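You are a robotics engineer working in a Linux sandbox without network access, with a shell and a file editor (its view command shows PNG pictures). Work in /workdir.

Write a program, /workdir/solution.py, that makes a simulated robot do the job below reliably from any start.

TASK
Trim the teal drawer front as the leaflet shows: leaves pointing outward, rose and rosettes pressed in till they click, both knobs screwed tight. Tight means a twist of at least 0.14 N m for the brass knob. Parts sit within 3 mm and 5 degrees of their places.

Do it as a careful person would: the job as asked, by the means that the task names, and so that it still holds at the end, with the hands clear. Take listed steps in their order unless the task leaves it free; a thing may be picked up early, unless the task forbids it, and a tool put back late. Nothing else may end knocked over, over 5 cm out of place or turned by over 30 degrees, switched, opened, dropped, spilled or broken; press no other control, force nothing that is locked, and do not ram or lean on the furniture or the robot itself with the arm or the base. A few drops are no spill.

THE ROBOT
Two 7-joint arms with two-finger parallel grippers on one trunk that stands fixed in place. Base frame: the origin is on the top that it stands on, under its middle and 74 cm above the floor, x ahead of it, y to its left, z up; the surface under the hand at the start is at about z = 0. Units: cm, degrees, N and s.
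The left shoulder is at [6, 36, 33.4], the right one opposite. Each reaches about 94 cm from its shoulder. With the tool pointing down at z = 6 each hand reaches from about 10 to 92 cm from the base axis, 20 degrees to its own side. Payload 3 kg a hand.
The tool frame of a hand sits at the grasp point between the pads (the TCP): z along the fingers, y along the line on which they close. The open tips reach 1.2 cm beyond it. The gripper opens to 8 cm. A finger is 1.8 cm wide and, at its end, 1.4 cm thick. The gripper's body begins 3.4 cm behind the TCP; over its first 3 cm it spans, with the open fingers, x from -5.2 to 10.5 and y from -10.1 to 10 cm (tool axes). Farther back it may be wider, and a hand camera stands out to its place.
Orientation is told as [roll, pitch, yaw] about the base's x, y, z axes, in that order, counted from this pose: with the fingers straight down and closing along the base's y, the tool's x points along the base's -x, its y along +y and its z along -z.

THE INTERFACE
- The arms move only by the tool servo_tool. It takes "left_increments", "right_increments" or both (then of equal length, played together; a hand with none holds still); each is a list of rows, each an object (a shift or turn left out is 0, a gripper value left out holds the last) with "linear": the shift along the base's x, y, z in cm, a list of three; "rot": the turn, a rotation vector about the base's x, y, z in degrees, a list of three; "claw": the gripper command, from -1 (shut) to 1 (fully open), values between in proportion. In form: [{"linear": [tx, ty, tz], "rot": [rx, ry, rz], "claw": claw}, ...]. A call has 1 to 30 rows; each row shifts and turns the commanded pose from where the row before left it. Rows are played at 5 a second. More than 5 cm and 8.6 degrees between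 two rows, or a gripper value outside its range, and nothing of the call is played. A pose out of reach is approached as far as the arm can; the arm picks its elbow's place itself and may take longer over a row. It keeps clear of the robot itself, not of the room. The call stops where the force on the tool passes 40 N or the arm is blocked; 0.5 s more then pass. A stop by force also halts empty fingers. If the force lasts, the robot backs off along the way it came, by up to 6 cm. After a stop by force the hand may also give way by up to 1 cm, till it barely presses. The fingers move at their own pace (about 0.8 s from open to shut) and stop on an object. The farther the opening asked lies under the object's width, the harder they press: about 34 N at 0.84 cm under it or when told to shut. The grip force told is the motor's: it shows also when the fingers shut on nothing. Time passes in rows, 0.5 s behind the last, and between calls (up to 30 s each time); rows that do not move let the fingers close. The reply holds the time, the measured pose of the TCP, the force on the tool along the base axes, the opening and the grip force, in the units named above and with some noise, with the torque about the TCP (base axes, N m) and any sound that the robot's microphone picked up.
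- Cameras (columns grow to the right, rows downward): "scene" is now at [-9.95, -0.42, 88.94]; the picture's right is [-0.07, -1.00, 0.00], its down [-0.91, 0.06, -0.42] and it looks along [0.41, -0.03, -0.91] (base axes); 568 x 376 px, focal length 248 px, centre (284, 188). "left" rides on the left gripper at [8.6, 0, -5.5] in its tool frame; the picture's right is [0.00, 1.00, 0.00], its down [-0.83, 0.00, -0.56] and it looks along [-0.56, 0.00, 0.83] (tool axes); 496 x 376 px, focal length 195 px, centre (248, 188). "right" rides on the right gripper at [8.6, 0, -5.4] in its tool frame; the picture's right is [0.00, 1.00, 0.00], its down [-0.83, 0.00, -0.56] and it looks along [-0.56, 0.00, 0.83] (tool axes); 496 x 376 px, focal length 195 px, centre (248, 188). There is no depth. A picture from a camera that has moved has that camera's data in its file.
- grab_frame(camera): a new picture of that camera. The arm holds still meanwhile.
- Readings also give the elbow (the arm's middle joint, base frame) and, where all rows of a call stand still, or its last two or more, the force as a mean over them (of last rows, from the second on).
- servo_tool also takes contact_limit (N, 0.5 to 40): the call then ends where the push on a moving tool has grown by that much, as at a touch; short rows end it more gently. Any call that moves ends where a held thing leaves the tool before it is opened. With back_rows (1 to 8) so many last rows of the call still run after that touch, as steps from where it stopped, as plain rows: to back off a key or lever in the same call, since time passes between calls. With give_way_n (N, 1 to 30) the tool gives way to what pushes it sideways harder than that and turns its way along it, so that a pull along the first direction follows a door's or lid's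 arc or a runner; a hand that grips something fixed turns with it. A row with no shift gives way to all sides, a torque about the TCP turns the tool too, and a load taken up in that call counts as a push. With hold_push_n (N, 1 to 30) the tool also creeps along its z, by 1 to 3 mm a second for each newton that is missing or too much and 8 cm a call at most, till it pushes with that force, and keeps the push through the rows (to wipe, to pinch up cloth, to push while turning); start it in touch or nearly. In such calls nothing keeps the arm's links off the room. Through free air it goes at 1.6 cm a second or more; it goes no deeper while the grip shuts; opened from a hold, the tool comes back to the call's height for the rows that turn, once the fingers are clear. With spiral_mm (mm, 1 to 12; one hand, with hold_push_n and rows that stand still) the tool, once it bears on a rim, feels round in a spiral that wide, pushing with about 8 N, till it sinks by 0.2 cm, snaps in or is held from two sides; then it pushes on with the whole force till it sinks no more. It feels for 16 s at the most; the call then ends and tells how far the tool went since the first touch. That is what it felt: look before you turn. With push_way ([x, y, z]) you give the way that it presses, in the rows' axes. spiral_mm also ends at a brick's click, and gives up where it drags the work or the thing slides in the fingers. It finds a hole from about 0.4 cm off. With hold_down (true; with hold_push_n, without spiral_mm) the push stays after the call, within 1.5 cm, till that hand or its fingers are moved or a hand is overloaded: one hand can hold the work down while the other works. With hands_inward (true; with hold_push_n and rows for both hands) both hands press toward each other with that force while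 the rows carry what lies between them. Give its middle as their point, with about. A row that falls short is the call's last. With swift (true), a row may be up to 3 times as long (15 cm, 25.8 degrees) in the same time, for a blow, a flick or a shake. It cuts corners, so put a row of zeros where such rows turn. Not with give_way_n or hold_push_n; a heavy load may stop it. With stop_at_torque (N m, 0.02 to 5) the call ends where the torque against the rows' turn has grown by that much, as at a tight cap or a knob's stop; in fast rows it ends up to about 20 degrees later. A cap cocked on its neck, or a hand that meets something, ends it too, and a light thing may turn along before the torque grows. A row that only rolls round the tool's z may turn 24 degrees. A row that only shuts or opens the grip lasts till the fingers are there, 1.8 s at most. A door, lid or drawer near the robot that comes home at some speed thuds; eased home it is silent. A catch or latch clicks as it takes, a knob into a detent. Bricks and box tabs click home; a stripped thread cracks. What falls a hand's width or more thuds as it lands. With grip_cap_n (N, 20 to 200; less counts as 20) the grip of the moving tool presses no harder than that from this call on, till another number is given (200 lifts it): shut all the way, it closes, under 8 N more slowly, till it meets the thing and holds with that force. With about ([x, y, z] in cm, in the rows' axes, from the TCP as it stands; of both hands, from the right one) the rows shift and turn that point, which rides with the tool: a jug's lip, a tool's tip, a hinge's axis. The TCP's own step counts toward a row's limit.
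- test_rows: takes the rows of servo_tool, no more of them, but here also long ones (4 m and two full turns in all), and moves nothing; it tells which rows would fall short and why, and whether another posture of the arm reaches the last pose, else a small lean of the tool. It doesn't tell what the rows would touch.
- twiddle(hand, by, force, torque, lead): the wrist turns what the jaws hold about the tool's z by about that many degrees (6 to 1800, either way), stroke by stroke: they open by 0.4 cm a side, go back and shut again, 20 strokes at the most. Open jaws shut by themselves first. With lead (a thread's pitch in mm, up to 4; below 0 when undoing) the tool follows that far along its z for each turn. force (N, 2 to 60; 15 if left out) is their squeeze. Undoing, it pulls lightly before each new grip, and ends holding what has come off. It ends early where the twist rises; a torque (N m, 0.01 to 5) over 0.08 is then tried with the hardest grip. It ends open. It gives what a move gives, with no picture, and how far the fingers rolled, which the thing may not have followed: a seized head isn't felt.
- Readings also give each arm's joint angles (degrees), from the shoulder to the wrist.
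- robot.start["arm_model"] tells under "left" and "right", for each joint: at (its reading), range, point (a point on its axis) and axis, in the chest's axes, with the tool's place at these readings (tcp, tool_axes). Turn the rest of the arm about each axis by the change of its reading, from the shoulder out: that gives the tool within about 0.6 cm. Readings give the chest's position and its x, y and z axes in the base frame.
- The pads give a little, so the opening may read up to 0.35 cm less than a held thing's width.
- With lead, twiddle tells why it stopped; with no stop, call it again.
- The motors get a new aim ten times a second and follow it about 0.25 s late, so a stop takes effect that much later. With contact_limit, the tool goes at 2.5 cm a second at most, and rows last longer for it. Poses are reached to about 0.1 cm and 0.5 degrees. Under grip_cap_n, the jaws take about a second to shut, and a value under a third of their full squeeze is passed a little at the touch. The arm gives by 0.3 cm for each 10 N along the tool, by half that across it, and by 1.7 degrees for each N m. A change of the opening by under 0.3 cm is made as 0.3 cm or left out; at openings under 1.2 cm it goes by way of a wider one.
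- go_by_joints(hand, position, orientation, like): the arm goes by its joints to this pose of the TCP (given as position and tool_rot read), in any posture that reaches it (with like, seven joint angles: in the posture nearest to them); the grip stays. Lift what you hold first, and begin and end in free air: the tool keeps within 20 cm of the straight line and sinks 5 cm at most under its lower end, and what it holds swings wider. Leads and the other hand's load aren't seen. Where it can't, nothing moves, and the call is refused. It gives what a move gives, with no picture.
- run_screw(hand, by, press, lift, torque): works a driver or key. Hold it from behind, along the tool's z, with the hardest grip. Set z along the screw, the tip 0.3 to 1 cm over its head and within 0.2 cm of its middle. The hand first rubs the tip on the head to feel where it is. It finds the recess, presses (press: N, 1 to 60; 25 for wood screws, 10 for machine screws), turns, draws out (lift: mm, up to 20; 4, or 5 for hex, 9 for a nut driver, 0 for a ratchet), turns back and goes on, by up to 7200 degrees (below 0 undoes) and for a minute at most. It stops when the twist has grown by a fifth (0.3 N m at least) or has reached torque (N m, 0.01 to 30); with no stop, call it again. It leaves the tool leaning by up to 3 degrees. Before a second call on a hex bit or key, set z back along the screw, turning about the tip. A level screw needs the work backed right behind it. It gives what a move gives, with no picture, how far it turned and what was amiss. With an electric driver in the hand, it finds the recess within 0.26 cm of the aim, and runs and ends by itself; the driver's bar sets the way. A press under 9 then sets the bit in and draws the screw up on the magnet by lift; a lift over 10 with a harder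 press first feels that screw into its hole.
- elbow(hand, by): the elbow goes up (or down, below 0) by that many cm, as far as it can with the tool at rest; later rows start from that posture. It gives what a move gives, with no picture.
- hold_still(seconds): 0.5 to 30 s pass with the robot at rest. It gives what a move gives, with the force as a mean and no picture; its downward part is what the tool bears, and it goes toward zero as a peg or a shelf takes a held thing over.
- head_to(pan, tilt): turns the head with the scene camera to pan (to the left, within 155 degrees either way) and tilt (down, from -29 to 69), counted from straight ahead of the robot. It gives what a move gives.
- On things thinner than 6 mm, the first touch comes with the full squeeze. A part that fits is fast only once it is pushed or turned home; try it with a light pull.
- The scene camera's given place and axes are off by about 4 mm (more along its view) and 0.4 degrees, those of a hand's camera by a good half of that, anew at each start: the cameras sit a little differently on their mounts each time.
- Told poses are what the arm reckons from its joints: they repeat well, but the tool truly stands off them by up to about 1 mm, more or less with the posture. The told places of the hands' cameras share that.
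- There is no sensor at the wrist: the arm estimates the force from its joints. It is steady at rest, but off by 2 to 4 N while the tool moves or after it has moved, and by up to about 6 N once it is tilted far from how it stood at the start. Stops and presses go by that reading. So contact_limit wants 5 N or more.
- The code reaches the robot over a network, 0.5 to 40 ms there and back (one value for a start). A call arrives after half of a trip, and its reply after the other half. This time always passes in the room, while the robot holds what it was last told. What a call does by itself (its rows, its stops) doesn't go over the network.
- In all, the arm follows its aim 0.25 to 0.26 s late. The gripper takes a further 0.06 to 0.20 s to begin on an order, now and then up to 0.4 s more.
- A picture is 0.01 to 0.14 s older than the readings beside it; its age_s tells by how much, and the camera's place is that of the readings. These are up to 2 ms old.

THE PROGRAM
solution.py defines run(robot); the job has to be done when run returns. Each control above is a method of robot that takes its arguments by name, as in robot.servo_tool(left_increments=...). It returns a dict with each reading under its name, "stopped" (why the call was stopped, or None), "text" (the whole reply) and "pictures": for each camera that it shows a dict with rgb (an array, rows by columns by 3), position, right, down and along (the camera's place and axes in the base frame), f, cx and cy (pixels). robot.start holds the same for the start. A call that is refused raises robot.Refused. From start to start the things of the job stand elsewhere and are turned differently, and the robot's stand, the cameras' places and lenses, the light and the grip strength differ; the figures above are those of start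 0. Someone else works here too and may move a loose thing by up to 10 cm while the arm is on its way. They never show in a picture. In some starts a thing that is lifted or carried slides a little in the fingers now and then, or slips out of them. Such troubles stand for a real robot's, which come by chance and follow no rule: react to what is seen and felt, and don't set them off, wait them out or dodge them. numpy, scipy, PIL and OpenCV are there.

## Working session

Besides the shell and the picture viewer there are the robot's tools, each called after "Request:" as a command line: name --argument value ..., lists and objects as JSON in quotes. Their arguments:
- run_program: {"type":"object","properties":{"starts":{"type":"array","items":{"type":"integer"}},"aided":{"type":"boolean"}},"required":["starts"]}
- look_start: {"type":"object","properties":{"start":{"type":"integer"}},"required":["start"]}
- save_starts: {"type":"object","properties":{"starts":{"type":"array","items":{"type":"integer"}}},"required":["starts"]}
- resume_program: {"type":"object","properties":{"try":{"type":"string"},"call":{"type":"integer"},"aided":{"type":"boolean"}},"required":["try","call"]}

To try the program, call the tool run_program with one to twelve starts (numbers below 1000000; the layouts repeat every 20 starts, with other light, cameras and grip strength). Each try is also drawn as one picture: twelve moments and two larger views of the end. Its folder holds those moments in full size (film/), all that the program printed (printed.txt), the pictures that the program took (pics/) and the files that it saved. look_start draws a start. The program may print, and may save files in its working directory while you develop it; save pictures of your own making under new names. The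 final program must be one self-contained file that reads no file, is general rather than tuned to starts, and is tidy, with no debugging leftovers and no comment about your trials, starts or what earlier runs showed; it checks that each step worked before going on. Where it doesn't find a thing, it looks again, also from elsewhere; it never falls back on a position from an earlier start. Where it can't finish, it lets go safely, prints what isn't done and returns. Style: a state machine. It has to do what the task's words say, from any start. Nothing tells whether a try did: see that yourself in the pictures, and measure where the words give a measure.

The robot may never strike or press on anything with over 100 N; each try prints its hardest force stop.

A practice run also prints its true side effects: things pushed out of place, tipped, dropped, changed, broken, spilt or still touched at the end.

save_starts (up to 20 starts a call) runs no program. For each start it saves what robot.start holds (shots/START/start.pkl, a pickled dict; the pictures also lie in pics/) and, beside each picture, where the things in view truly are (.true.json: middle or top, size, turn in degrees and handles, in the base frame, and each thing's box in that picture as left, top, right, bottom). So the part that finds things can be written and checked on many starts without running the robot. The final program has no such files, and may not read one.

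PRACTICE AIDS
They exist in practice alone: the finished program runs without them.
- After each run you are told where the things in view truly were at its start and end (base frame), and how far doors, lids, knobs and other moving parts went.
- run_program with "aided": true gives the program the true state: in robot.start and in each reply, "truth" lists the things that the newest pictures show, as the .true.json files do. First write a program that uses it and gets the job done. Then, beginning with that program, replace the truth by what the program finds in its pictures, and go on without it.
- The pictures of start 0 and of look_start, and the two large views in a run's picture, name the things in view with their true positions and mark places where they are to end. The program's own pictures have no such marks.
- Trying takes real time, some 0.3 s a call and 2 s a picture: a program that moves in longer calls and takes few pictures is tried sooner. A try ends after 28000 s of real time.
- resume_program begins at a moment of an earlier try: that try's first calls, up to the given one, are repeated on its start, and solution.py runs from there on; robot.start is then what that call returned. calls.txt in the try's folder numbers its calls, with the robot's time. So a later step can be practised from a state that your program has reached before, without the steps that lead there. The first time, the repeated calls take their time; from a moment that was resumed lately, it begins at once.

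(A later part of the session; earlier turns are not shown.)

```bash
cd /workdir; for d in runs/014_start*; do echo "== $d"; grep -E "^(PLAN|HOVER|AIM|INSERT|SPIRAL|PRESS|CHECK)" $d/log.txt | python3 -c "
import sys,re
out=''
for l in sys.stdin:
    w=l.split()
    if w[0]=='PLAN': out+='\n'+w[1]+' L'+w[4]
    if w[0]=='AIM':
        m=re.search(r'TRUTH., (\[.*?\]), (\S+), (\S+), (\[.*?\])',l)
        out+=' tilt '+(m.group(3)+' foot '+m.group(4).split(',')[0][1:] if m else '?')
    if w[0] in('INSERT','SPIRAL'): out+=' '+w[0][0]+re.sub(' +',' ',l[6:].strip())
    if w[0]=='CHECK':
        m=re.search(r'TRUTH., (\[.*?\]), (\S+), (\S+), (\[.*?\])',l); out+=' C '+(m.group(3)+m.group(4) if m else '?')
print('\n'.join(l for l in out.split('\n') if ' S[' in l or 'tilt 0' not in l))
"; done
```

```text
== runs/014_start20

leaf1 L0 tilt 0 foot 7.4 I[0.01 0.01 0.75] S[-0.02 0.29 0.03] C 0[2.5, 4.5]
long8 L0 tilt 0 foot 7.4 I[-0. -0.04 0.81] S[0.45 0.6 0.41] C 3[2.5, 5.6]
short9 L14 tilt 0 foot 7.4 I[ 0.02 -0.01 0.95] S[ 0.47 -0.03 0.03] C 0[2.5, 4.7]
short10 L14 tilt 1 foot 7.4 I[ 0.04 -0.03 0.03] C 0[2.5, 4.7]
knob11 L0 tilt 1 foot 7.4 I[-0.05 -0.05 0.59] C 0[3.0, 7.2]
== runs/014_start21

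rose0 L0 tilt 0 foot 7.5 I[-0.1 -0.04 0.82] S[ 0.02 -0.03 0.14] C 0[2.5, 5.9]
rosette5 L14 tilt 1 foot 7.5 I[0.08 0.01 0.14] C 0[2.5, 5.2]
long7 L8 tilt 1 foot 7.4 I[ 0.02 -0.04 -0. ] C 0[2.5, 4.7]
short9 L14 tilt 0 foot 7.5 I[0.05 0.01 0.92] S[ 0.58 -0.03 0.03] C 0[2.5, 4.7]
short10 L14 tilt 0 foot 7.5 I[0.01 0.02 0.85] S[ 0.46 -0.06 0.03] C 0[2.5, 4.7]
knob12 L0 tilt 1 foot 7.5 I[ 0.02 -0.03 0.53] C 0[3.0, 7.2]
== runs/014_start22

leaf1 L0 tilt 0 foot 7.5 I[-0.01 0.03 0.8 ] S[ 0.15 0.21 -0.02] C 0[2.5, 4.5]
rosette4 L0 tilt 1 foot 7.5 I[-0.06 -0.01 0.62] C 0[2.5, 5.2]
rosette5 L0 tilt 1 foot 7.5 I[-0.03 0.04 0.15] C 0[2.5, 5.2]
rosette6 L8 tilt 1 foot 7.4 I[ 0.05 -0. 0.12] C 0[2.5, 5.2]
long7 L0 tilt 0 foot 7.5 I[ 0.04 -0.05 0.82] S[ 0.13 0.18 -0.02] C 0[2.5, 4.7]
long8 L0 tilt 0 foot 7.5 I[ 0.05 -0.05 0.77] S[ 0.09 0.21 -0.04] C 0[2.5, 4.7]
short9 L14 tilt 1 foot 7.4 I[0.04 0. 0.95] S[0.56 0.09 0.01] C 0[2.5, 4.7]
short10 L14 tilt 0 foot 7.5 I[ 0.02 -0.06 0.91] S[ 0.59 0.06 -0. ] C 0[2.5, 4.7]
knob11 L0 tilt 0 foot 7.3 I[0.02 0.02 0.85] S[ 0.05 -0.03 0.61] C 0[3.0, 7.2]
knob12 L0 tilt 1 foot 7.4 I[ 0. -0.03 0.6 ] C 0[3.0, 7.2]
== runs/014_start23

rose0 L0 tilt 0 foot 7.5 I[ 0.05 -0.02 0.75] S[-0.02 -0.11 0.12] C 0[2.5, 5.9]
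leaf2 L0 tilt 0 foot 7.5 I[0.04 0.05 0.72] S[0. 0.08 0. ] C 0[2.5, 4.5]
rosette4 L8 tilt 0 foot 7.5 I[-0.02 0.03 0.71] S[-0.05 -0.06 0.12] C 0[2.5, 5.2]
rosette5 L8 tilt 1 foot 7.5 I[ 0.02 -0.01 0.12] C 0[2.5, 5.2]
rosette6 L14 tilt 1 foot 7.6 I[-0.01 -0.01 0.64] C 0[2.5, 5.2]
long7 L14 tilt 0 foot 7.4 I[ 0.01 -0.02 0.8 ] S[-0.01 0.14 -0. ] C 0[2.5, 4.7]
long8 L0 tilt 0 foot 7.5 I[ 0.06 -0.05 0.76] S[-0.03 0.12 -0.03] C 0[2.5, 4.7]
short9 L14 tilt 1 foot 7.4 I[0. 0.07 0.65] C 0[2.5, 4.7]
short10 L14 tilt 1 foot 7.5 I[-0.02 0.04 0.01] C 0[2.5, 4.7]
knob12 L0 tilt 1 foot 7.4 I[-0.02 0.04 0.63] C 0[3.0, 7.2]
== runs/014_start24

leaf2 L0 tilt 0 foot 7.4 I[-0.05 -0.02 0.73] S[-0.13 0.11 0.02] C 0[2.5, 4.5]
rosette4 L0 tilt 1 foot 7.5 I[0.04 0.04 0.53] C 0[2.5, 5.2]
long7 L0 tilt 0 foot 7.4 I[-0.03 -0.03 0.86] S[-0.08 0.09 0.04] C 0[2.5, 4.7]
long8 L0 tilt 0 foot 7.4 I[ 0.06 -0.08 0.87] S[-0. 0.17 0.07] C 0[2.5, 4.7]
short9 L14 tilt 0 foot 7.4 I[0.07 0. 0.88] S[ 0.29 -0.03 0.05] C 0[2.5, 4.7]
short10 L14 tilt 1 foot 7.4 I[ 0.03 -0.06 0.88] S[-0.37 -0.01 0.09] C 0[2.5, 4.7]
knob11 L0 tilt 1 foot 7.5 I[ 0.01 -0.01 0.55] C 0[3.0, 7.2]
== runs/014_start25

leaf1 L0 tilt 0 foot 7.4 I[ 0.01 -0.03 0.76] S[0.01 0.19 0.05] C 0[2.5, 4.5]
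rosette3 L0
rosette4 L0 tilt 2 foot 7.4 I[-0.03 -0. 0.23] C 0[2.5, 5.2]
rosette5 L8 tilt 1 foot 7.4 I[ 0.04 -0.03 0.17] C 0[2.5, 5.2]
long7 L0 tilt 1 foot 7.2 I[ 0.12 -0.02 1. ] S[0.02 0.34 0.22] C 0[2.5, 4.7]
short8 L14 tilt 0 foot 7.5 I[-0. -0.12 0.94] S[ 0.58 0.06 -0.01] C 0[2.5, 4.7]
short9 L14 tilt 0 foot 7.5 I[ 0.02 -0.01 0.8 ] S[0.53 0.1 0.02] C 0[2.5, 4.7]
knob10 L0 tilt 0 foot 7.0 I[ 0.06 -0.03 1.01] S[ 0.07 -0.13 1.01] C 0[3.0, 7.2]
== runs/014_start26

rosette4 L0 tilt 0 foot 7.4 I[ 0.03 -0. 0.83] S[-0.07 -0.17 0.27] C 0[2.5, 5.2]
rosette6 L8 tilt 1 foot 7.5 I[-0.01 -0.04 0.66] C 0[2.5, 5.2]
short9 L14 tilt 1 foot 7.5 I[ 0.01 -0. 0.81] S[ 0.41 0.07 -0.02] C 0[2.5, 4.7]
short10 L14 tilt 1 foot 7.5 I[0.04 0.06 0.65] C 0[2.5, 4.7]
knob12 L0 tilt 1 foot 7.1 I[ 0.03 -0.05 1.24] S[-0.18 0.11 0.95] C 0[3.0, 7.2]
== runs/014_start27

leaf1 L0 tilt 0 foot 7.6 I[ 0.04 -0.05 0.73] S[ 0.05 0.17 -0.08] C 0[2.5, 4.5]
rosette4 L0 tilt 1 foot 7.5 I[-0.05 -0.03 0.63] C 0[2.5, 5.2]
short10 L14 tilt 0 foot 7.5 I[0.05 0.02 0.78] S[ 0.45 0.05 -0.03] C 0[2.5, 4.7]
knob11 L0 tilt 1 foot 7.4 I[ 0.08 -0.04 0.64] C 0[3.0, 7.2]
== runs/014_start28

rose0 L0 tilt 1 foot 7.4 I[-0.02 0.03 0.15] C 0[2.5, 5.9]
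leaf2 L0 tilt 2 foot 7.4 I[ 0.02 -0.01 0.79] S[-0.07 -0.18 -0.02] C 0[2.5, 4.5]
rosette5 L14 tilt 1 foot 7.5 I[0.01 0.02 0.11] C 0[2.5, 5.2]
rosette6 L14 tilt 1 foot 7.5 I[0.02 0.01 0.12] C 0[2.5, 5.2]
knob11 L0 tilt 1 foot 7.0 I[0.05 0.04 1.13] S[0.18 0.02 0.89] C 0[3.0, 7.2]
== runs/014_start29

leaf1 L0 tilt 0 foot 7.5 I[0.01 0.03 0.79] S[ 0.01 -0.08 -0.06] C 0[2.5, 4.5]
leaf2 L0 tilt 1 foot 7.5 I[-0.06 -0.02 -0.01] C 0[2.5, 4.5]
rosette3 L0 tilt 1 foot 7.5 I[-0.03 0.07 0.11] C 0[2.5, 5.2]
rosette5 L0 tilt 1 foot 7.5 I[ 0.01 -0.01 0.65] C 0[2.5, 5.2]
short9 L14 tilt 0 foot 7.5 I[ 0. -0.01 0.8 ] S[ 0.36 -0.09 -0.01] C 0[2.5, 4.7]
short10 L14 tilt 0 foot 7.5 I[ 0.02 -0.04 0.92] S[-0.38 -0.07 0. ] C 0[2.5, 4.7]
knob11 L0 tilt 1 foot 7.4 I[-0.01 0.07 0.56] C 0[3.0, 7.2]
knob12 L0 tilt 2 foot 7.4 I[0. 0.01 0.81] S[-0.03 0.03 0.51] C 0[3.0, 7.2]
== runs/014_start30

leaf2 L0 tilt 0 foot 7.5 I[0.02 0.03 0.84] S[-0.06 -0.13 0.04] C 0[2.5, 4.5]
rosette3 L0
rosette3 L0 tilt 1 foot 7.6 I[0.03 0. 0.06] C 0[2.5, 5.2]
long7 L0 tilt 0 foot 7.4 I[ 0.03 -0. 0.8 ] S[0.05 0.04 0.05] C 0[2.5, 4.7]
short8 L14 tilt 0 foot 7.4 I[0.04 0.07 0.91] S[ 0.37 -0.03 0.1 ] C 0[2.5, 4.7]
short9 L14 tilt 0 foot 7.4 I[0.05 0.02 0.88] S[ 0.57 -0.08 0.06] C 0[2.5, 4.7]
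knob10 L0 tilt 1 foot 7.4 I[-0.04 0.01 0.61] C 0[3.0, 7.2]
== runs/014_start31

leaf1 L0 tilt 2 foot 7.4 I[ 0.05 -0.04 0.78] S[ 0.19 0.4 -0.06] C 0[2.5, 4.5]
leaf2 L0 tilt 1 foot 7.5 I[ 0.03 -0.01 0.74] S[ 0.09 -0.13 -0.06] C 0[2.5, 4.5]
rosette5 L0 tilt 0 foot 7.5 I[0.03 0.05 0.71] S[-0. -0.06 0.09] C 0[2.5, 5.2]
rosette6 L8 tilt 0 foot 7.3 I[0.04 0.02 0.81] S[0.2 0.02 0.31] C 0[2.5, 5.2]
long7 L0 tilt 0 foot 7.3 I[-0.01 0.01 0.92] S[ 0.13 -0.15 0.14] C 0[2.5, 4.7]
long8 L0 tilt 0 foot 7.5 I[-0.04 0.03 0.73] S[ 0.06 -0.15 -0.07] C 0[2.5, 4.7]
short9 L14 tilt 0 foot 7.5 I[-0. -0.03 0.87] S[ 0.5 0.04 -0.06] C 0[2.5, 4.7]
short10 L14 tilt 1 foot 7.5 I[ 0.05 -0.03 0.85] S[ 0.64 -0.01 -0.07] C 0[2.5, 4.7]
knob11 L0 tilt 0 foot 7.3 I[0.09 0.01 0.86] S[ 0.22 -0.09 0.61] C 0[3.0, 7.2]
```

```bash
cd /workdir; for s in 28 29; do echo == $s; awk '/^PLAN long7/,/^PLAN short9/' runs/014_start$s/log.txt | grep -v "picture" | cut -c1-250; done
```

```text
== 28
PLAN long7 5.2 lean 14 [28.49 31.05  2.75] [0.   0.   1.35] 180
227  314.1 servo l 42.01 48.01 30.02 | 0.2 0.2 0.0 F -0.5 -0.3 1.5 g 2.73 0.1   
228  317.9 go_by r 42.01 -47.98 30.06 | 0.2 -0.1 0.0 F 2.7 1.8 0.3 g 4.02 0.1 [-16, -28, -2, 151, -1, 56, -18]  
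229  320.5 go_by l 51.0 38.31 20.27 | -30.4 10.7 80.0 F -1.4 -0.4 1.5 g 2.73 0.0 [-26, -9, 27, 154, 77, 18, 12]  
230  323.1 go_by l 28.45 31.07 9.73 | 0.0 0.0 -179.9 F -0.8 0.0 1.7 g 2.73 0.0 [-38, 9, 58, 156, 157, -20, 42]  
HOVER [0.11 0.06 0.  ] 179.9 0.98
232  324.9 servo l 28.67 31.1 5.56 | -0.2 -0.2 179.6 F -1.3 -0.2 1.3 g 2.73 0.0   
233  325.7 servo l 28.58 31.13 5.56 | 0.1 0.2 179.6 F -0.7 -0.9 1.4 g 2.73 0.1   
234  327.2 servo l 28.63 31.12 4.1 | 0.2 0.0 -179.9 F -1.1 0.3 2.4 g 2.73 0.1  {'contact_limit': 10} 
235  328.0 servo l 28.63 31.12 4.09 | -0.3 0.0 179.6 F -1.0 0.6 2.2 g 2.73 0.1   
236  329.1 servo l 28.56 31.13 4.1 | -0.3 0.0 179.6 F -0.9 0.0 2.3 g 1.33 32.0   
237  330.7 servo l 28.59 31.11 5.28 | -0.3 0.0 179.6 F -1.8 1.0 -0.3 g 1.33 31.9   
238  332.2 servo l 28.48 31.06 9.69 | -0.3 -0.1 179.6 F -0.9 0.2 -0.2 g 1.33 31.8   
239  333.4 servo l 28.63 29.0 9.77 | -0.3 0.0 179.6 F -1.7 1.4 1.3 g 1.33 32.4   
HELD by outline [0.038 0.024 1.35 ] holes [[5.762, 5.025, 1.324], [8.36, 5.014, 1.324]]
241  335.0 go_by l 43.36 24.74 16.41 | -13.3 20.1 138.7 F -0.7 1.5 -1.1 g 1.33 32.1 [-22, 2, 53, 147, 131, -15, 39]  
   REFUSED go_by_joints it found no way there; nothing moved [46.5  6.3 21.1] [ 14.   1.  32. 146.  76.  -0.  13.]
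242  336.5 go_by l 47.37 16.69 18.92 | -27.9 14.4 89.2 F -1.2 0.7 -0.7 g 1.33 31.5 [-15, 1, 54, 147, 103, -8, 26]  
243  338.0 go_by l 46.52 6.28 21.08 | -33.1 -0.2 44.1 F -1.4 -0.2 0.9 g 1.33 31.6 [-10, 1, 56, 147, 75, -1, 15]  
244  340.7 go_by l 32.86 -9.01 22.11 | -9.0 -21.1 -50.2 F -0.3 1.1 0.8 g 1.29 32.3 [0, -1, 61, 145, 24, 14, -13]  
245  343.3 go_by l 22.27 -2.52 9.66 | 0.1 0.3 -90.1 F -1.0 -0.8 2.1 g 1.29 31.6 [63, 7, 4, 153, -2, 20, -22]  
AIM front (array([26.029, -2.493,  3.36 ]), -0.23) held [0.038 0.    1.35 ] seen [-0.     0.081  0.   ] -0.2 0.6 ('TRUTH', [22.2, -2.4, 8.4], 90.0, 0, [7.2, 9.5])
247  344.6 servo l 20.03 -2.52 9.78 | 0.1 -0.3 -90.6 F 0.3 -0.3 0.7 g 1.29 32.2   
248  346.1 servo l 19.98 -2.53 5.78 | 0.1 -0.3 -90.1 F -0.5 0.4 2.7 g 1.29 31.7   
249  348.9 servo l 20.03 -2.56 4.9 | -0.4 0.1 -90.1 F -0.7 -0.8 1.9 g 1.29 31.9  {'contact_limit': 6} stopped in row 11 (left hand): TOUCH
INSERT [ 0.   -0.05  0.19]
250  349.9 servo l 20.03 -2.55 4.89 | -0.4 0.0 -90.1 F -0.6 0.3 2.5 g 2.38 0.0   
251  351.6 servo l 19.96 -2.49 9.87 | -0.4 0.0 -90.1 F -1.0 0.4 -0.6 g 2.38 0.0   
CHECK [-0.05  0.01  0.  ] -0.0 0.94 ('TRUTH', [20.0, -2.5, 3.6], 90.0, 0, [2.5, 4.7])
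PLAN long8 0.8 lean 0 [28.45 36.11  2.75] [0.   0.   1.35] 0
253  353.0 servo l 19.96 -2.5 9.86 | -0.4 0.0 -90.1 F -0.9 0.4 -0.4 g 2.69 0.2   
254  355.7 go_by l 41.1 16.85 10.26 | -18.5 2.0 44.6 F -0.3 -0.1 0.8 g 2.69 0.1 [5, 8, 34, 156, 79, 0, 4]  
255  358.2 go_by l 28.47 36.1 9.7 | 0.1 0.0 179.8 F 0.1 -0.6 1.5 g 2.69 0.0 [-56, 10, 64, 158, 154, -20, 32]  
HOVER [ 0.14 -0.02  0.  ] -0.1 0.97
257  359.8 servo l 28.54 36.13 5.62 | 0.0 -0.1 179.8 F -0.7 0.8 2.6 g 2.69 0.1   
258  360.6 servo l 28.54 36.12 5.66 | -0.1 -0.1 179.8 F -0.8 0.8 2.6 g 2.69 0.0   
259  361.3 servo l 28.6 36.07 5.59 | -0.1 -0.1 179.8 F -1.4 1.0 1.1 g 2.69 0.1   
260  362.7 servo l 28.62 36.18 4.05 | 0.2 0.1 -179.8 F -1.4 1.3 2.1 g 2.69 0.1  {'contact_limit': 10} 
261  363.4 servo l 28.62 36.06 4.09 | 0.1 0.1 179.7 F -1.7 1.6 2.0 g 2.69 0.1   
262  364.5 servo l 28.53 36.07 4.15 | -0.2 0.0 179.7 F -2.2 -0.1 9.6 g 1.33 32.6   
263  366.1 servo l 28.6 36.04 5.31 | -0.2 0.0 179.7 F 0.7 1.1 -0.8 g 1.33 31.0   
264  367.6 servo l 28.48 36.05 9.73 | -0.3 0.0 179.6 F -0.4 0.5 0.4 g 0.0 25.2   stopped in row 5 (left hand): the held thing left the tool; the commanded pose is now the measured one
265  368.7 servo l 28.45 33.85 9.77 | -0.2 0.0 179.7 F -1.0 1.7 0.6 g 0.0 24.9   
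HELD by outline [ 0.059 -0.018  1.4  ] holes [[-5.721, 4.99, 1.383], [5.876, 4.96, 1.383], [5.856, -0.036, 1.4]]
267  370.1 go_by l 45.01 31.96 16.12 | -15.8 17.9 138.4 F -2.4 1.2 -0.1 g 0.0 25.2 [-43, 3, 63, 147, 131, -14, 27]  
268  372.1 go_by l 53.83 12.98 21.5 | -34.9 -3.3 44.9 F -0.3 1.2 0.3 g 0.0 25.6 [-9, 4, 43, 142, 76, 2, 1]  
269  374.1 go_by l 44.86 -5.84 22.98 | -6.1 -22.5 -51.2 F 0.7 1.0 0.6 g 0.0 24.9 [34, 6, 14, 136, 21, 18, -24]  
270  375.4 go_by l 34.17 -2.55 9.71 | 0.0 0.2 -90.3 F -0.5 0.2 1.8 g 0.0 24.5 [50, 14, 4, 142, -3, 24, -34]  
AIM front (array([26.055, -2.482,  3.36 ]), -0.18) held [0.056 0.    1.4  ] seen [ 0.356 -0.157  0.   ] 3.6 0.05 ('TRUTH', [20.0, -2.5, 3.6], 90.0, 0, [2.5, 4.7])
272  376.6 servo l 32.15 -2.6 9.85 | 0.0 -0.4 -90.1 F 0.5 0.9 1.0 g 0.0 25.3   
273  378.1 servo l 32.0 -2.54 5.8 | -0.1 0.2 -90.0 F -1.2 0.6 2.4 g 0.0 25.0   
274  381.8 servo l 32.0 -2.55 4.55 | -0.1 0.2 -90.0 F -1.1 -0.2 2.9 g 0.0 25.1  {'contact_limit': 6} stopped in row 14 (left hand): TOUCH
INSERT [-0.05  0.01 -0.21]
275  382.7 servo l 32.0 -2.55 4.55 | -0.1 0.2 -90.0 F -1.5 0.1 2.0 g 2.42 0.1   
276  384.4 servo l 31.98 -2.52 9.53 | -0.1 0.1 -90.0 F -0.8 0.3 0.0 g 2.42 0.0   
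CHECK [0.08 0.72 0.  ] -1.2 0.03 ('TRUTH', [20.1, -2.5, 3.6], 90.0, 0, [2.5, 4.7])
PLAN short9 5.0 lean 14 [24.47 20.9   2.75] [-1.9    0.     1.504] 0
== 29
PLAN long7 1.0 lean 0 [33.37 41.14  2.73] [0.   0.   1.35] 0
219  303.5 servo l 42.01 47.98 30.03 | -0.1 -0.2 0.1 F 1.5 0.6 0.6 g 2.73 0.1   
220  305.3 go_by r 48.13 -25.44 20.2 | -0.4 0.2 37.8 F 0.8 -0.7 0.6 g 4.02 0.0 [15, -7, 0, 148, -1, 39, -23]  
221  307.6 go_by r 42.02 -48.02 29.98 | -0.2 0.0 0.0 F 0.2 -1.6 0.5 g 4.02 0.1 [-18, -28, -1, 152, -1, 56, -18]  
222  310.2 go_by l 52.42 48.02 21.76 | -4.2 -33.6 -5.7 F -0.5 1.5 -0.1 g 2.73 0.1 [-30, -6, 20, 150, 76, 15, -88]  
223  312.6 go_by l 33.34 41.07 9.72 | 0.1 -0.1 -0.1 F -0.2 -0.1 1.0 g 2.73 0.2 [-55, 16, 54, 149, 147, -25, -153]  
HOVER [ 0.22 -0.02  0.  ] -179.9 0.99
225  314.3 servo l 33.6 41.12 5.52 | -0.2 -0.1 0.1 F 1.2 -0.5 1.3 g 2.73 0.1   
226  315.0 servo l 33.58 41.17 5.54 | -0.2 -0.1 0.1 F 0.5 -0.5 1.6 g 2.73 0.0   
227  315.8 servo l 33.58 41.17 5.54 | -0.2 -0.1 0.1 F 0.5 -0.4 1.7 g 2.73 0.1   
228  317.1 servo l 33.6 41.16 4.11 | 0.3 0.0 0.1 F 1.5 -0.8 1.2 g 2.73 0.1  {'contact_limit': 10} 
229  318.2 servo l 33.6 41.02 4.02 | 0.0 0.3 0.1 F 1.3 -1.0 0.1 g 2.73 0.1   
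230  318.9 servo l 33.59 41.1 4.1 | 0.0 0.3 0.1 F 1.2 -0.6 0.2 g 2.73 0.0   
231  319.8 servo l 33.59 41.1 4.1 | 0.0 0.2 0.1 F 1.3 -0.7 0.1 g 1.33 29.2   
232  321.5 servo l 33.59 41.11 5.31 | 0.0 0.3 0.1 F -0.1 -0.9 0.3 g 0.0 20.8   stopped in row 5 (left hand): the held thing left the tool; the commanded pose is now the measured one
233  323.0 servo l 33.55 41.11 9.72 | 0.0 0.3 0.1 F 1.4 -0.3 0.4 g 0.0 20.3   
234  324.1 servo l 33.67 43.31 9.68 | 0.0 0.3 0.1 F 0.9 -0.4 0.5 g 0.0 20.6   
HELD by outline [-0.006  0.022  1.37 ] holes [[-5.571, -4.935, 1.351], [-8.189, -4.95, 1.341]]
236  325.6 go_by l 45.86 43.02 12.56 | 7.1 -15.6 -11.0 F 0.9 0.5 1.5 g 0.0 20.5 [-51, 16, 55, 142, 122, -21, -135]  
237  327.4 go_by l 52.75 24.12 15.59 | 8.8 -26.2 -45.8 F -0.4 1.6 0.1 g 0.0 20.9 [-25, 9, 49, 148, 70, -5, -93]  
238  329.3 go_by l 39.7 4.36 15.28 | 4.0 -16.1 -78.0 F 1.9 -0.2 -0.3 g 0.0 20.7 [4, 2, 41, 154, 23, 10, -54]  
239  330.5 go_by l 27.05 7.34 9.73 | 0.3 -0.1 -89.7 F 0.8 -1.4 0.1 g 0.0 20.6 [11, 0, 43, 164, 0, 16, -36]  
AIM front (array([30.988,  7.599,  3.34 ]), 0.06) held [-0.006  0.     1.37 ] seen [0.002 0.5   0.   ] -2.5 0.04 ('TRUTH', [33.5, 41.1, 3.0], 0.0, 0, [1.9, 4.1])
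241  331.7 servo l 25.07 7.58 9.7 | -0.3 0.0 -90.0 F 2.0 0.0 0.3 g 0.0 20.3   
242  333.1 servo l 24.98 7.6 5.72 | -0.2 0.1 -90.0 F 0.3 -0.5 2.3 g 0.0 20.2   
243  336.4 servo l 24.97 7.61 4.52 | 0.2 0.1 -90.0 F 1.0 1.7 4.2 g 0.0 20.9  {'contact_limit': 6} 
INSERT [-0.02  0.01 -0.19]
244  337.5 servo l 25.13 7.63 4.55 | 0.2 0.0 -90.0 F 5.1 0.8 7.2 g 2.3 0.0   
245  339.2 servo l 24.97 7.59 9.41 | 0.1 0.1 -90.0 F 1.6 1.0 0.9 g 2.42 0.1   
CHECK [0.01 0.47 0.  ] -4.5 0.01 ('TRUTH', [33.5, 41.1, 3.0], 0.0, 0, [1.9, 4.1])
PLAN long8 0.8 lean 0 [33.24 46.21  2.73] [0.   0.   1.35] 0
247  340.1 servo l 24.96 7.58 9.41 | 0.2 0.1 -90.0 F 1.6 1.1 0.8 g 2.69 0.0   
248  342.6 go_by l 45.93 28.68 11.38 | 7.6 -18.2 -46.2 F -0.8 -1.3 0.1 g 2.69 0.1 [-25, 8, 47, 156, 77, -5, -102]  
249  345.0 go_by l 33.19 46.19 9.72 | 0.3 -0.1 0.1 F 1.9 -0.6 -0.1 g 2.69 0.1 [-62, 17, 50, 147, 147, -26, -163]  
HOVER [-0.14 -0.09  0.  ] -179.8 0.96
251  346.8 servo l 33.1 46.13 5.54 | -0.4 0.2 0.1 F -0.5 0.9 0.4 g 2.69 0.1   
252  347.5 servo l 33.11 46.14 5.54 | -0.3 0.1 0.1 F 0.6 0.7 1.0 g 2.69 0.1   
253  348.8 servo l 33.14 46.06 4.12 | 0.2 -0.2 0.2 F -0.2 0.2 1.2 g 2.69 0.0  {'contact_limit': 10} 
254  349.6 servo l 33.1 46.16 4.01 | 0.1 0.3 0.2 F 0.3 -0.8 1.9 g 2.69 0.0   
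255  350.3 servo l 33.1 46.17 4.11 | 0.1 0.3 0.2 F 0.8 -1.0 0.9 g 2.69 0.0   
256  351.2 servo l 33.1 46.15 4.1 | 0.1 0.3 0.2 F 1.0 -2.1 1.5 g 1.33 28.9   
257  352.7 servo l 33.1 46.18 5.3 | 0.1 0.3 0.2 F -0.6 0.8 0.2 g 1.33 28.6   
258  354.2 servo l 33.1 46.08 9.72 | -0.2 0.1 0.1 F 0.7 1.0 0.6 g 1.33 29.0   
259  355.3 servo l 33.03 48.38 9.68 | 0.2 0.3 0.1 F 1.7 -1.8 -0.5 g 1.33 29.6   
HELD by outline [-1.00e-03 -3.40e-02  1.37e+00] holes [[5.392, -0.003, 1.398], [-6.131, -0.005, 1.338]]
261  356.8 go_by l 47.58 52.56 17.34 | 17.7 -18.2 -13.0 F -0.4 -0.2 -1.0 g 1.33 28.5 [-52, 10, 45, 138, 123, -20, -147]  
   REFUSED go_by_joints it found no way there; nothing moved [60.6 33.3 21.9] [ -14.    6.   26.  140.   73.   -3. -107.]
262  358.1 go_by l 55.93 45.48 19.86 | 22.5 -25.4 -32.1 F -0.8 2.0 0.4 g 1.33 29.6 [-34, 8, 36, 138, 100, -12, -130]  
263  359.5 go_by l 60.58 33.33 21.91 | 22.1 -29.0 -50.8 F -1.2 1.4 -0.6 g 1.29 29.2 [-15, 6, 28, 139, 74, -3, -109]  
264  361.7 go_by l 53.17 8.06 22.55 | 13.7 -19.9 -81.0 F 1.6 2.1 0.1 g 1.29 28.9 [22, 3, 10, 141, 22, 14, -67]  
265  363.1 go_by l 39.14 7.98 9.71 | 0.2 0.1 -90.0 F 1.6 -0.3 0.8 g 1.29 29.8 [39, 9, 1, 150, -1, 21, -49]  
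AIM front (array([30.965,  7.574,  3.34 ]), 0.12) held [-0.331  0.     1.37 ] seen [ 0.041 -0.139 -0.   ] 0.2 0.36 ('TRUTH', [39.1, 7.6, 8.4], -90.0, 0, [7.3, 9.5])
267  364.3 servo l 36.94 7.85 9.72 | -0.2 0.0 -90.0 F 2.7 1.3 -0.2 g 1.29 29.9   
268  365.6 servo l 37.05 7.96 5.74 | -0.2 0.0 -89.9 F 1.8 0.2 -0.7 g 1.29 28.4   
269  366.3 servo l 36.91 7.93 5.75 | -0.2 0.0 -89.9 F 1.6 -0.5 -0.1 g 1.29 28.9   
270  369.2 servo l 36.92 7.85 4.88 | 0.1 -0.1 -89.7 F 0.8 -0.2 1.0 g 1.29 29.1  {'contact_limit': 6} stopped in row 12 (left hand): TOUCH
INSERT [-0.04 -0.07  0.17]
271  370.1 servo l 37.0 7.98 4.88 | 0.1 -0.1 -89.7 F 1.0 -0.9 -0.6 g 2.38 0.0   
272  371.6 servo l 36.96 7.99 9.86 | 0.1 -0.1 -89.7 F 1.2 -0.4 -0.9 g 2.38 0.1   
CHECK [-0.02 -0.01  0.  ] 0.3 0.94 ('TRUTH', [36.9, 7.5, 3.6], -90.0, 0, [2.5, 4.7])
PLAN short9 7.2 lean 14 [29.35 36.07  2.73] [1.9   0.    1.504] 180
```

```bash
cd /workdir; grep -c "left the tool" runs/014_start*/log.txt | tr '\n' ' '; echo; grep -h "^HOVER" runs/014_start*/log.txt | python3 -c "
import sys,re,numpy as np
A=np.array([[float(x) for x in re.findall(r'-?\d+\.?\d*(?:e-?\d+)?',l)] for l in sys.stdin]); print(np.abs(A[:,:2]).max(0), A[:,-1].min(), np.sort(A[:,-1])[:20])"
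awk '/^PLAN long8/,/^PLAN short9/' runs/014_start20/log.txt | grep -v "picture" | cut -c1-330 | tail -22; grep -h picture runs/014_start28/log.txt | grep long8; cat dev/show.py
python3 - <<'EOF'
import cv2,numpy as np,glob
ims=[cv2.resize(cv2.imread(sorted(glob.glob(f'/workdir/shots/{i}/pics/*scene.png'))[0]),None,fx=.6,fy=.6,interpolation=cv2.INTER_AREA) for i in range(20)]
cv2.imwrite('/workdir/v/a.png',np.vstack([np.hstack(ims[i:i+5]) for i in range(0,20,5)]))
EOF
```

```text
runs/014_start20/log.txt:0 runs/014_start21/log.txt:0 runs/014_start22/log.txt:0 runs/014_start23/log.txt:0 runs/014_start24/log.txt:0 runs/014_start25/log.txt:0 runs/014_start26/log.txt:0 runs/014_start27/log.txt:0 runs/014_start28/log.txt:1 runs/014_start29/log.txt:1 runs/014_start30/log.txt:0 runs/014_start31/log.txt:0 
[0.4 0.2] 0.64 [0.64 0.64 0.73 0.74 0.76 0.77 0.78 0.79 0.8  0.82 0.83 0.84 0.84 0.85
 0.85 0.85 0.86 0.86 0.86 0.86]
262  363.0 servo l 28.1 35.93 9.66 | 0.1 -0.1 -0.1 F -0.6 -0.2 0.9 g 1.32 27.8   
263  364.1 servo l 28.04 38.26 9.6 | 0.1 -0.1 -0.1 F 0.2 -0.6 0.9 g 1.32 28.1   
HELD by outline [0.058 0.006 1.33 ] holes [[5.436, -4.969, 1.33], [5.432, 0.025, 1.33], [-6.092, -4.966, 1.33]]
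265  365.4 go_by l 44.8 38.24 15.58 | 9.3 -21.6 -13.6 F -0.6 2.1 -1.4 g 1.32 28.0 [-49, 3, 61, 149, 126, -13, -129]  
   REFUSED go_by_joints it found no way there; nothing moved [55.1 17.1 20.8] [ -8.   4.  37. 143.  73.   2. -90.]
266  367.0 go_by l 52.38 29.43 18.35 | 8.6 -29.9 -30.6 F 0.1 2.4 -0.2 g 1.32 27.8 [-26, 3, 46, 146, 97, -5, -107]  
267  368.3 go_by l 55.04 17.1 20.84 | 6.5 -33.3 -47.9 F 1.2 1.3 -0.3 g 1.32 27.9 [-9, 4, 38, 142, 74, 2, -91]  
268  370.4 go_by l 45.78 -4.61 22.62 | 5.8 -22.1 -80.1 F 0.7 1.1 0.0 g 1.32 28.4 [30, 6, 16, 136, 20, 18, -51]  
269  371.7 go_by l 33.99 -2.52 9.56 | 0.1 0.1 -90.4 F 0.0 0.9 0.5 g 1.32 28.0 [49, 14, 5, 142, -3, 24, -34]  
AIM front (array([25.793, -2.463,  3.29 ]), -0.17) held [0.058 0.    1.33 ] seen [-0.    -0.034  0.   ] -0.0 0.2 ('TRUTH', [34.0, -2.9, 8.5], -90.0, 0, [7.4, 9.6])
271  372.9 servo l 31.88 -2.57 9.64 | 0.0 -0.1 -90.2 F 0.7 0.1 0.7 g 1.32 28.2   
272  374.2 servo l 31.78 -2.48 5.76 | -0.1 -0.1 -89.9 F 0.1 0.3 0.9 g 1.32 27.8   
273  374.9 servo l 31.78 -2.48 5.75 | -0.1 0.0 -89.8 F -0.6 0.6 0.3 g 1.32 28.7   
274  375.6 servo l 31.77 -2.55 5.6 | -0.1 0.0 -90.3 F 0.9 0.9 0.7 g 1.32 28.2   
275  377.2 servo l 31.79 -2.58 5.43 | -0.1 0.0 -90.3 F -0.6 0.3 1.3 g 1.32 28.0  {'contact_limit': 6} stopped in row 6 (left hand): TOUCH
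INSERT [-0.   -0.04  0.81]
276  393.8 servo l 32.24 -1.94 5.03 | 0.1 -1.5 -89.1 F -0.8 0.6 1.2 g 1.32 27.9  {'hold_push_n': 10, 'spiral_mm': 4, 'push_way': [0, 0, -1]} the left tool went since the first touch: [0.4, 0.65, -0.4] | stopped in row 3 (left hand): it sank and bears again, or is held from two sides; the commanded pose is now the measured one
SPIRAL [0.45 0.6  0.41]
277  394.7 servo l 32.24 -1.94 5.02 | 0.1 -1.5 -89.1 F -0.6 0.4 0.8 g 2.42 0.0   
278  396.4 servo l 32.23 -1.94 10.04 | 0.1 -1.5 -89.1 F 0.1 0.1 0.8 g 2.42 0.1   
CHECK [ 0.01 -0.19  0.  ] 1.4 0.94 ('TRUTH', [32.2, -2.4, 4.1], -89.0, 3, [2.5, 5.6])
PLAN short9 5.0 lean 14 [24.17 20.89  2.72] [-1.9    0.     1.504] 0
256   picture p041_long8
266   picture p042_long8
271   picture p043_long8
277   picture p044_long8
import sys,pickle,cv2,numpy as np,glob,os
# show.py out.png scale cols rot files...
out,sc,cols,rot=sys.argv[1],float(sys.argv[2]),int(sys.argv[3]),int(sys.argv[4])
ims=[]
for f in sys.argv[5:]:
    if f.endswith('.pkl'):
        o=pickle.load(open(f,'rb')); im=list(o['pictures'].values())[0]['rgb'][...,::-1]
    else: im=cv2.imread(f)
    if rot: im=im[::-1,::-1]
    im=cv2.resize(np.ascontiguousarray(im),None,fx=sc,fy=sc,interpolation=cv2.INTER_CUBIC)
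    cv2.putText(im,os.path.basename(f)[:-4],(5,16),0,.55,(0,0,255),1)
    ims.append(im)
H=max(i.shape[0] for i in ims);W=max(i.shape[1] for i in ims)
ims=[np.pad(i,((0,H-i.shape[0]),(0,W-i.shape[1]),(0,0))) for i in ims]
while len(ims)%cols: ims.append(ims[0]*0)
cv2.imwrite(out,np.vstack([np.hstack(ims[i:i+cols]) for i in range(0,len(ims),cols)]))
```

View /workdir/v/a.png

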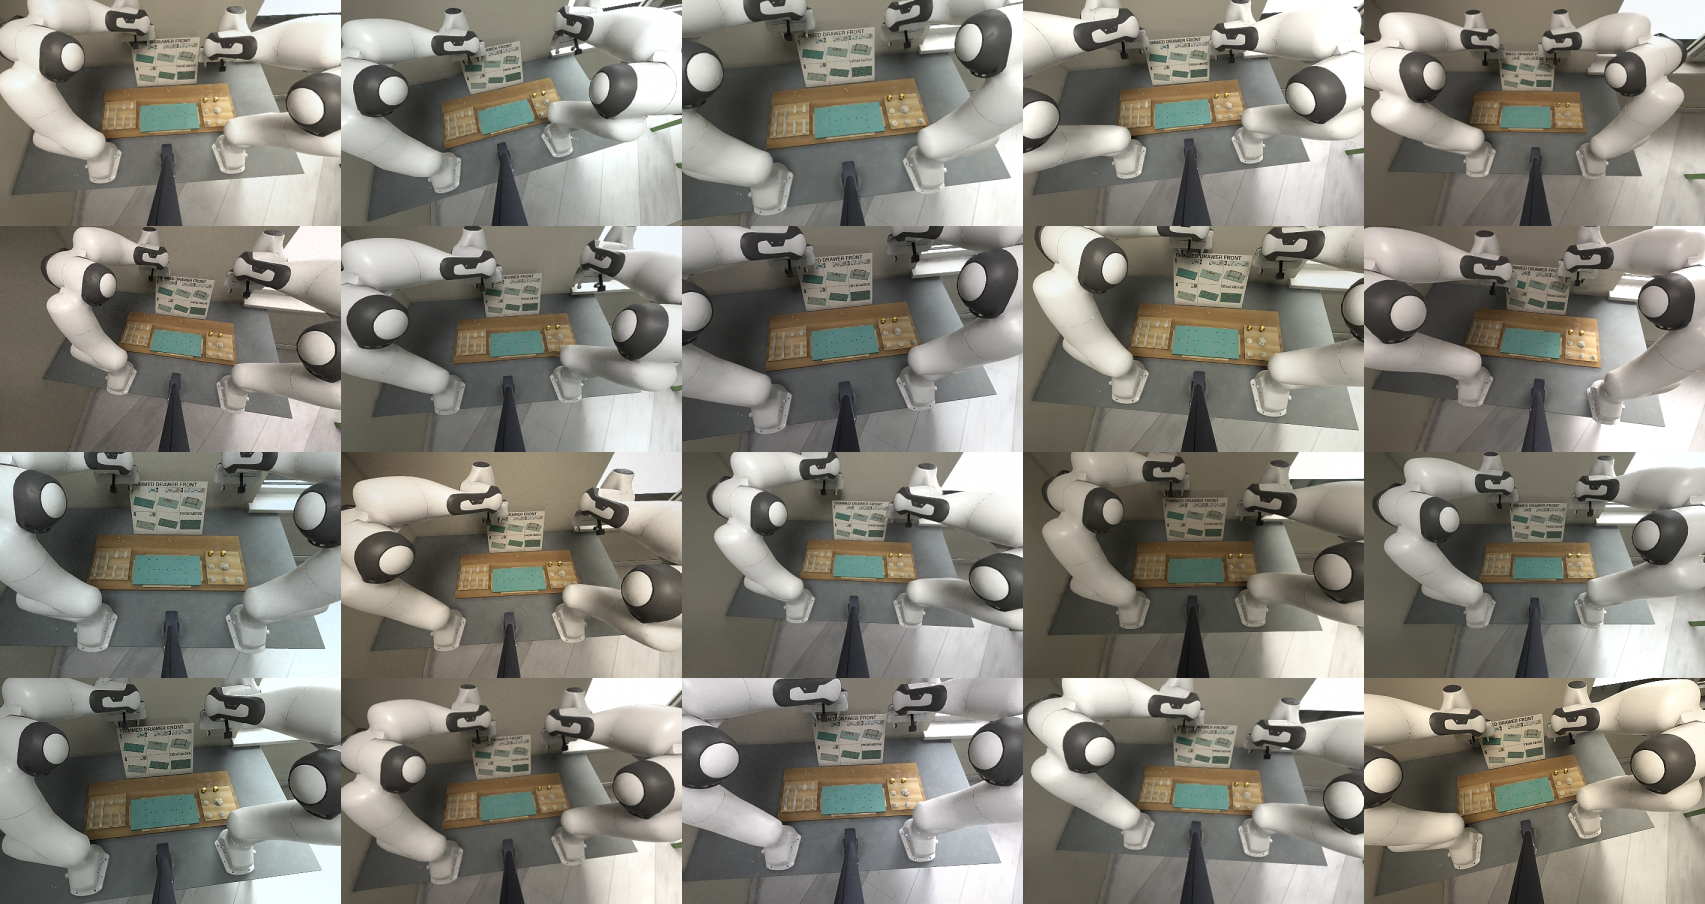

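```bash
cd /workdir; python3 dev/show.py v/a.png 1.5 2 1 runs/014_start28/p041_long8.pkl runs/014_start28/p042_long8.pkl runs/014_start28/p045*.pkl runs/014_start20/p043*.pkl
```

```text
(no output)
```

View /workdir/v/a.png

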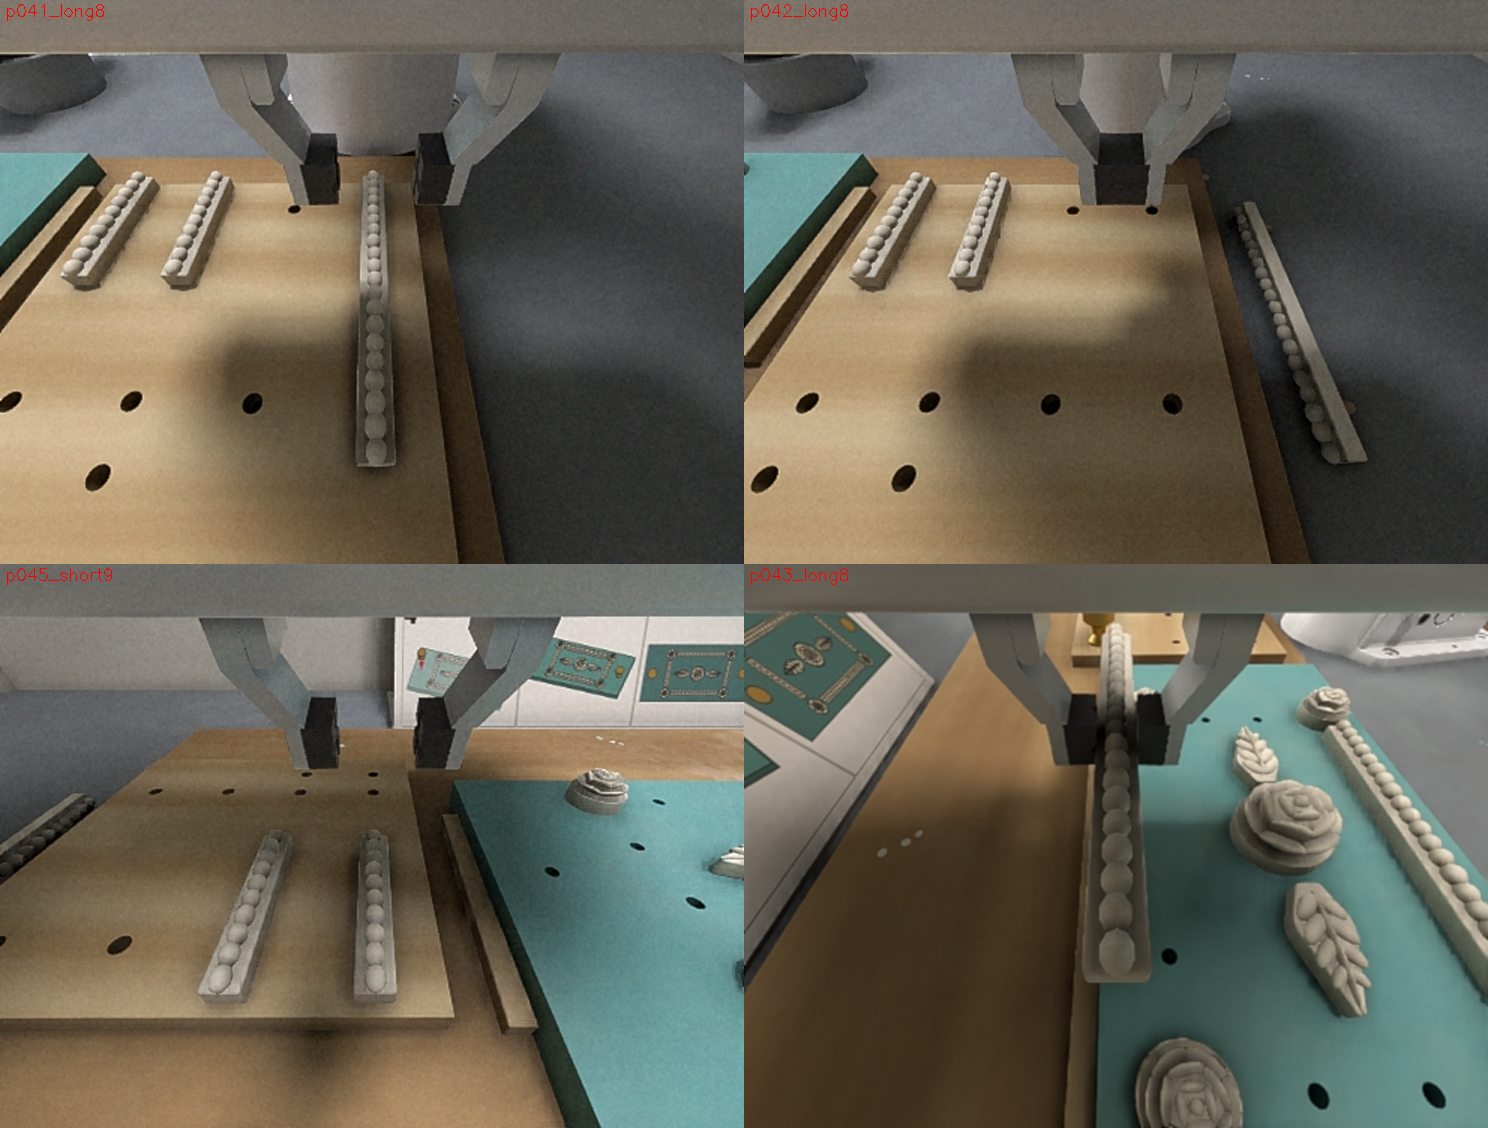

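```bash
cd /workdir; awk '/^PLAN rosette3/,/^TROUBLE/' runs/014_start25/log.txt | cut -c1-200 | head -40; grep -h REFUSED runs/014_start*/log.txt | cut -d'[' -f1 | sort | uniq -c
```

```text
PLAN rosette3 0.9 lean 0 [ 33.11 -21.36   2.72] [0.  0.  1.4] 28
112  164.7 servo r 42.0 -48.0 29.98 | -0.1 -0.2 0.1 F 0.7 -0.2 -0.4 g 4.29 0.0   
113  166.4 go_by l 44.18 25.7 19.52 | 0.2 0.2 -45.1 F -2.0 -0.2 -1.0 g 3.33 0.0 [15, -12, 0, 156, 0, 37, -30]  
114  168.0 go_by l 41.98 48.03 30.0 | 0.0 0.0 -0.2 F -0.8 -0.9 1.0 g 3.33 0.0 [-18, -28, -1, 151, 0, 56, -18]  
115  169.4 go_by r 46.77 -48.59 29.96 | -10.7 5.8 27.2 F -0.8 -1.9 0.3 g 4.29 0.1 [-27, -20, 13, 146, -9, 52, -37]  
116  172.1 go_by r 41.92 -27.66 10.31 | 8.1 1.6 175.1 F 0.4 -1.9 0.2 g 4.29 0.1 [-75, 14, 82, 158, -49, 30, -123]  
   REFUSED go_by_joints it found no way there; nothing moved [ 33.1 -21.4   9.7] [ -84.   21.   97.  168.  -56.   25. -142.]
117  173.1 go_by r 37.54 -24.35 9.67 | 4.1 -0.5 -168.4 F 0.9 -1.3 -0.1 g 4.29 0.0 [-79, 18, 89, 163, -54, 28, -132]  
   REFUSED go_by_joints it found no way there; nothing moved [ 33.1 -21.4   9.7] [ -84.   21.   97.  168.  -56.   25. -142.]
   REFUSED go_by_joints it found no way there; nothing moved [ 35.4 -22.8   9.6] [ -82.   19.   93.  165.  -55.   27. -137.]
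118  174.2 go_by r 44.66 -23.79 13.45 | 3.7 6.9 -168.3 F 0.4 -1.5 -0.5 g 4.29 0.1 [-80, 20, 90, 155, -55, 28, -133]  
119  175.1 go_by r 41.55 -21.35 13.22 | 2.1 7.1 -156.4 F 1.3 -2.2 0.8 g 4.29 0.1 [-82, 23, 94, 159, -59, 27, -138]  
   REFUSED go_by_joints it found no way there; nothing moved [ 33.1 -21.4   9.7] [ -84.   21.   97.  168.  -56.   25. -142.]
120  176.0 go_by r 37.26 -21.16 11.31 | 1.2 3.6 -154.1 F 1.2 -1.1 -0.2 g 4.29 0.0 [-82, 24, 94, 163, -60, 28, -138]  
   REFUSED go_by_joints it found no way there; nothing moved [ 33.1 -21.4   9.7] [ -84.   21.   97.  168.  -56.   25. -142.]
121  177.1 go_by r 44.73 -23.8 13.78 | 10.3 8.1 -155.5 F -1.1 -0.4 -0.6 g 4.29 0.0 [-82, 17, 94, 155, -62, 29, -137]  
122  177.9 go_by r 41.78 -23.79 12.15 | 9.6 5.2 -153.8 F 1.8 -0.9 0.6 g 4.29 0.0 [-82, 16, 94, 159, -60, 27, -139]  
   REFUSED go_by_joints it found no way there; nothing moved [ 33.1 -21.4   9.7] [ -84.   21.   97.  168.  -56.   25. -142.]
123  179.1 go_by r 37.47 -22.54 10.71 | 5.0 2.4 -152.9 F 1.0 -0.5 0.4 g 4.29 0.0 [-82, 20, 94, 163, -61, 28, -138]  
   REFUSED go_by_joints it found no way there; nothing moved [ 33.1 -21.4   9.7] [ -84.   21.   97.  168.  -56.   25. -142.]
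124  180.3 go_by r 51.54 -22.43 19.27 | 7.3 16.5 -157.9 F -0.7 -1.0 -0.2 g 4.29 0.1 [-82, 21, 94, 148, -61, 29, -139]  
125  181.2 go_by r 48.83 -21.18 17.95 | 4.0 15.0 -157.0 F 1.4 -1.6 0.0 g 4.29 0.0 [-83, 22, 96, 151, -59, 27, -140]  
   REFUSED go_by_joints it found no way there; nothing moved [ 33.1 -21.4   9.7] [ -84.   21.   97.  168.  -56.   25. -142.]
126  182.2 go_by r 41.2 -20.92 13.38 | 2.3 7.8 -154.1 F 1.0 -0.9 0.6 g 4.29 0.2 [-83, 24, 95, 159, -61, 27, -139]  
   REFUSED go_by_joints it found no way there; nothing moved [ 33.1 -21.4   9.7] [ -84.   21.   97.  168.  -56.   25. -142.]
127  183.1 go_by r 37.17 -21.06 11.49 | 1.3 4.2 -152.9 F 1.1 -0.3 1.0 g 4.29 0.0 [-83, 24, 95, 163, -62, 28, -138]  
   REFUSED go_by_joints it found no way there; nothing moved [ 33.1 -21.4   9.7] [ -84.   21.   97.  168.  -56.   25. -142.]
TROUBLE approach rosette3 the right arm finds no way to [ 33. -21.  10.]
PLAN rosette3 1.0 lean 0 [ 25.48 -21.4    2.72] [0.  0.  1.4] 37
137  195.5 servo r 42.04 -48.03 30.0 | -0.1 0.0 0.1 F 0.6 -1.5 0.1 g 4.29 0.1   
138  198.1 go_by r 51.19 -28.78 20.58 | -28.1 16.4 97.5 F 0.0 -1.9 1.2 g 4.29 0.1 [31, -8, -26, 153, -77, 17, -26]  
139  199.7 go_by r 39.51 -17.21 13.18 | -15.5 18.9 159.4 F 1.3 -1.0 1.1 g 4.29 0.1 [36, 1, -19, 154, -117, -2, -28]  
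140  201.9 go_by r 25.43 -21.37 9.73 | 0.1 0.3 -143.1 F 0.9 1.2 -0.4 g 4.29 0.0 [86, 11, -58, 155, -153, -21, -33]  
141   picture p024_rosette3
HOVER [ 0.08 -0.16  0.  ] 0.1 0.89
142  203.4 servo r 25.63 -21.61 5.96 | 0.0 -0.4 -143.1 F 0.0 -0.3 1.1 g 4.29 0.1   
143  204.1 servo r 25.56 -21.59 6.06 | 0.0 -0.3 -143.1 F 0.2 0.0 1.0 g 4.29 0.0   
144  205.7 servo r 25.49 -21.56 4.09 | 0.0 0.3 -143.1 F 0.6 -0.4 0.9 g 4.29 0.1  {'contact_limit': 10} 
145  206.4 servo r 25.67 -21.63 4.08 | -0.4 0.0 -143.1 F -0.2 0.7 0.4 g 4.29 0.0   
146  207.2 servo r 25.57 -21.53 4.1 | 0.1 0.0 -143.2 F 0.3 -1.0 -0.2 g 4.29 0.1   
    165    REFUSED go_by_joints it found no way there; nothing moved 
```

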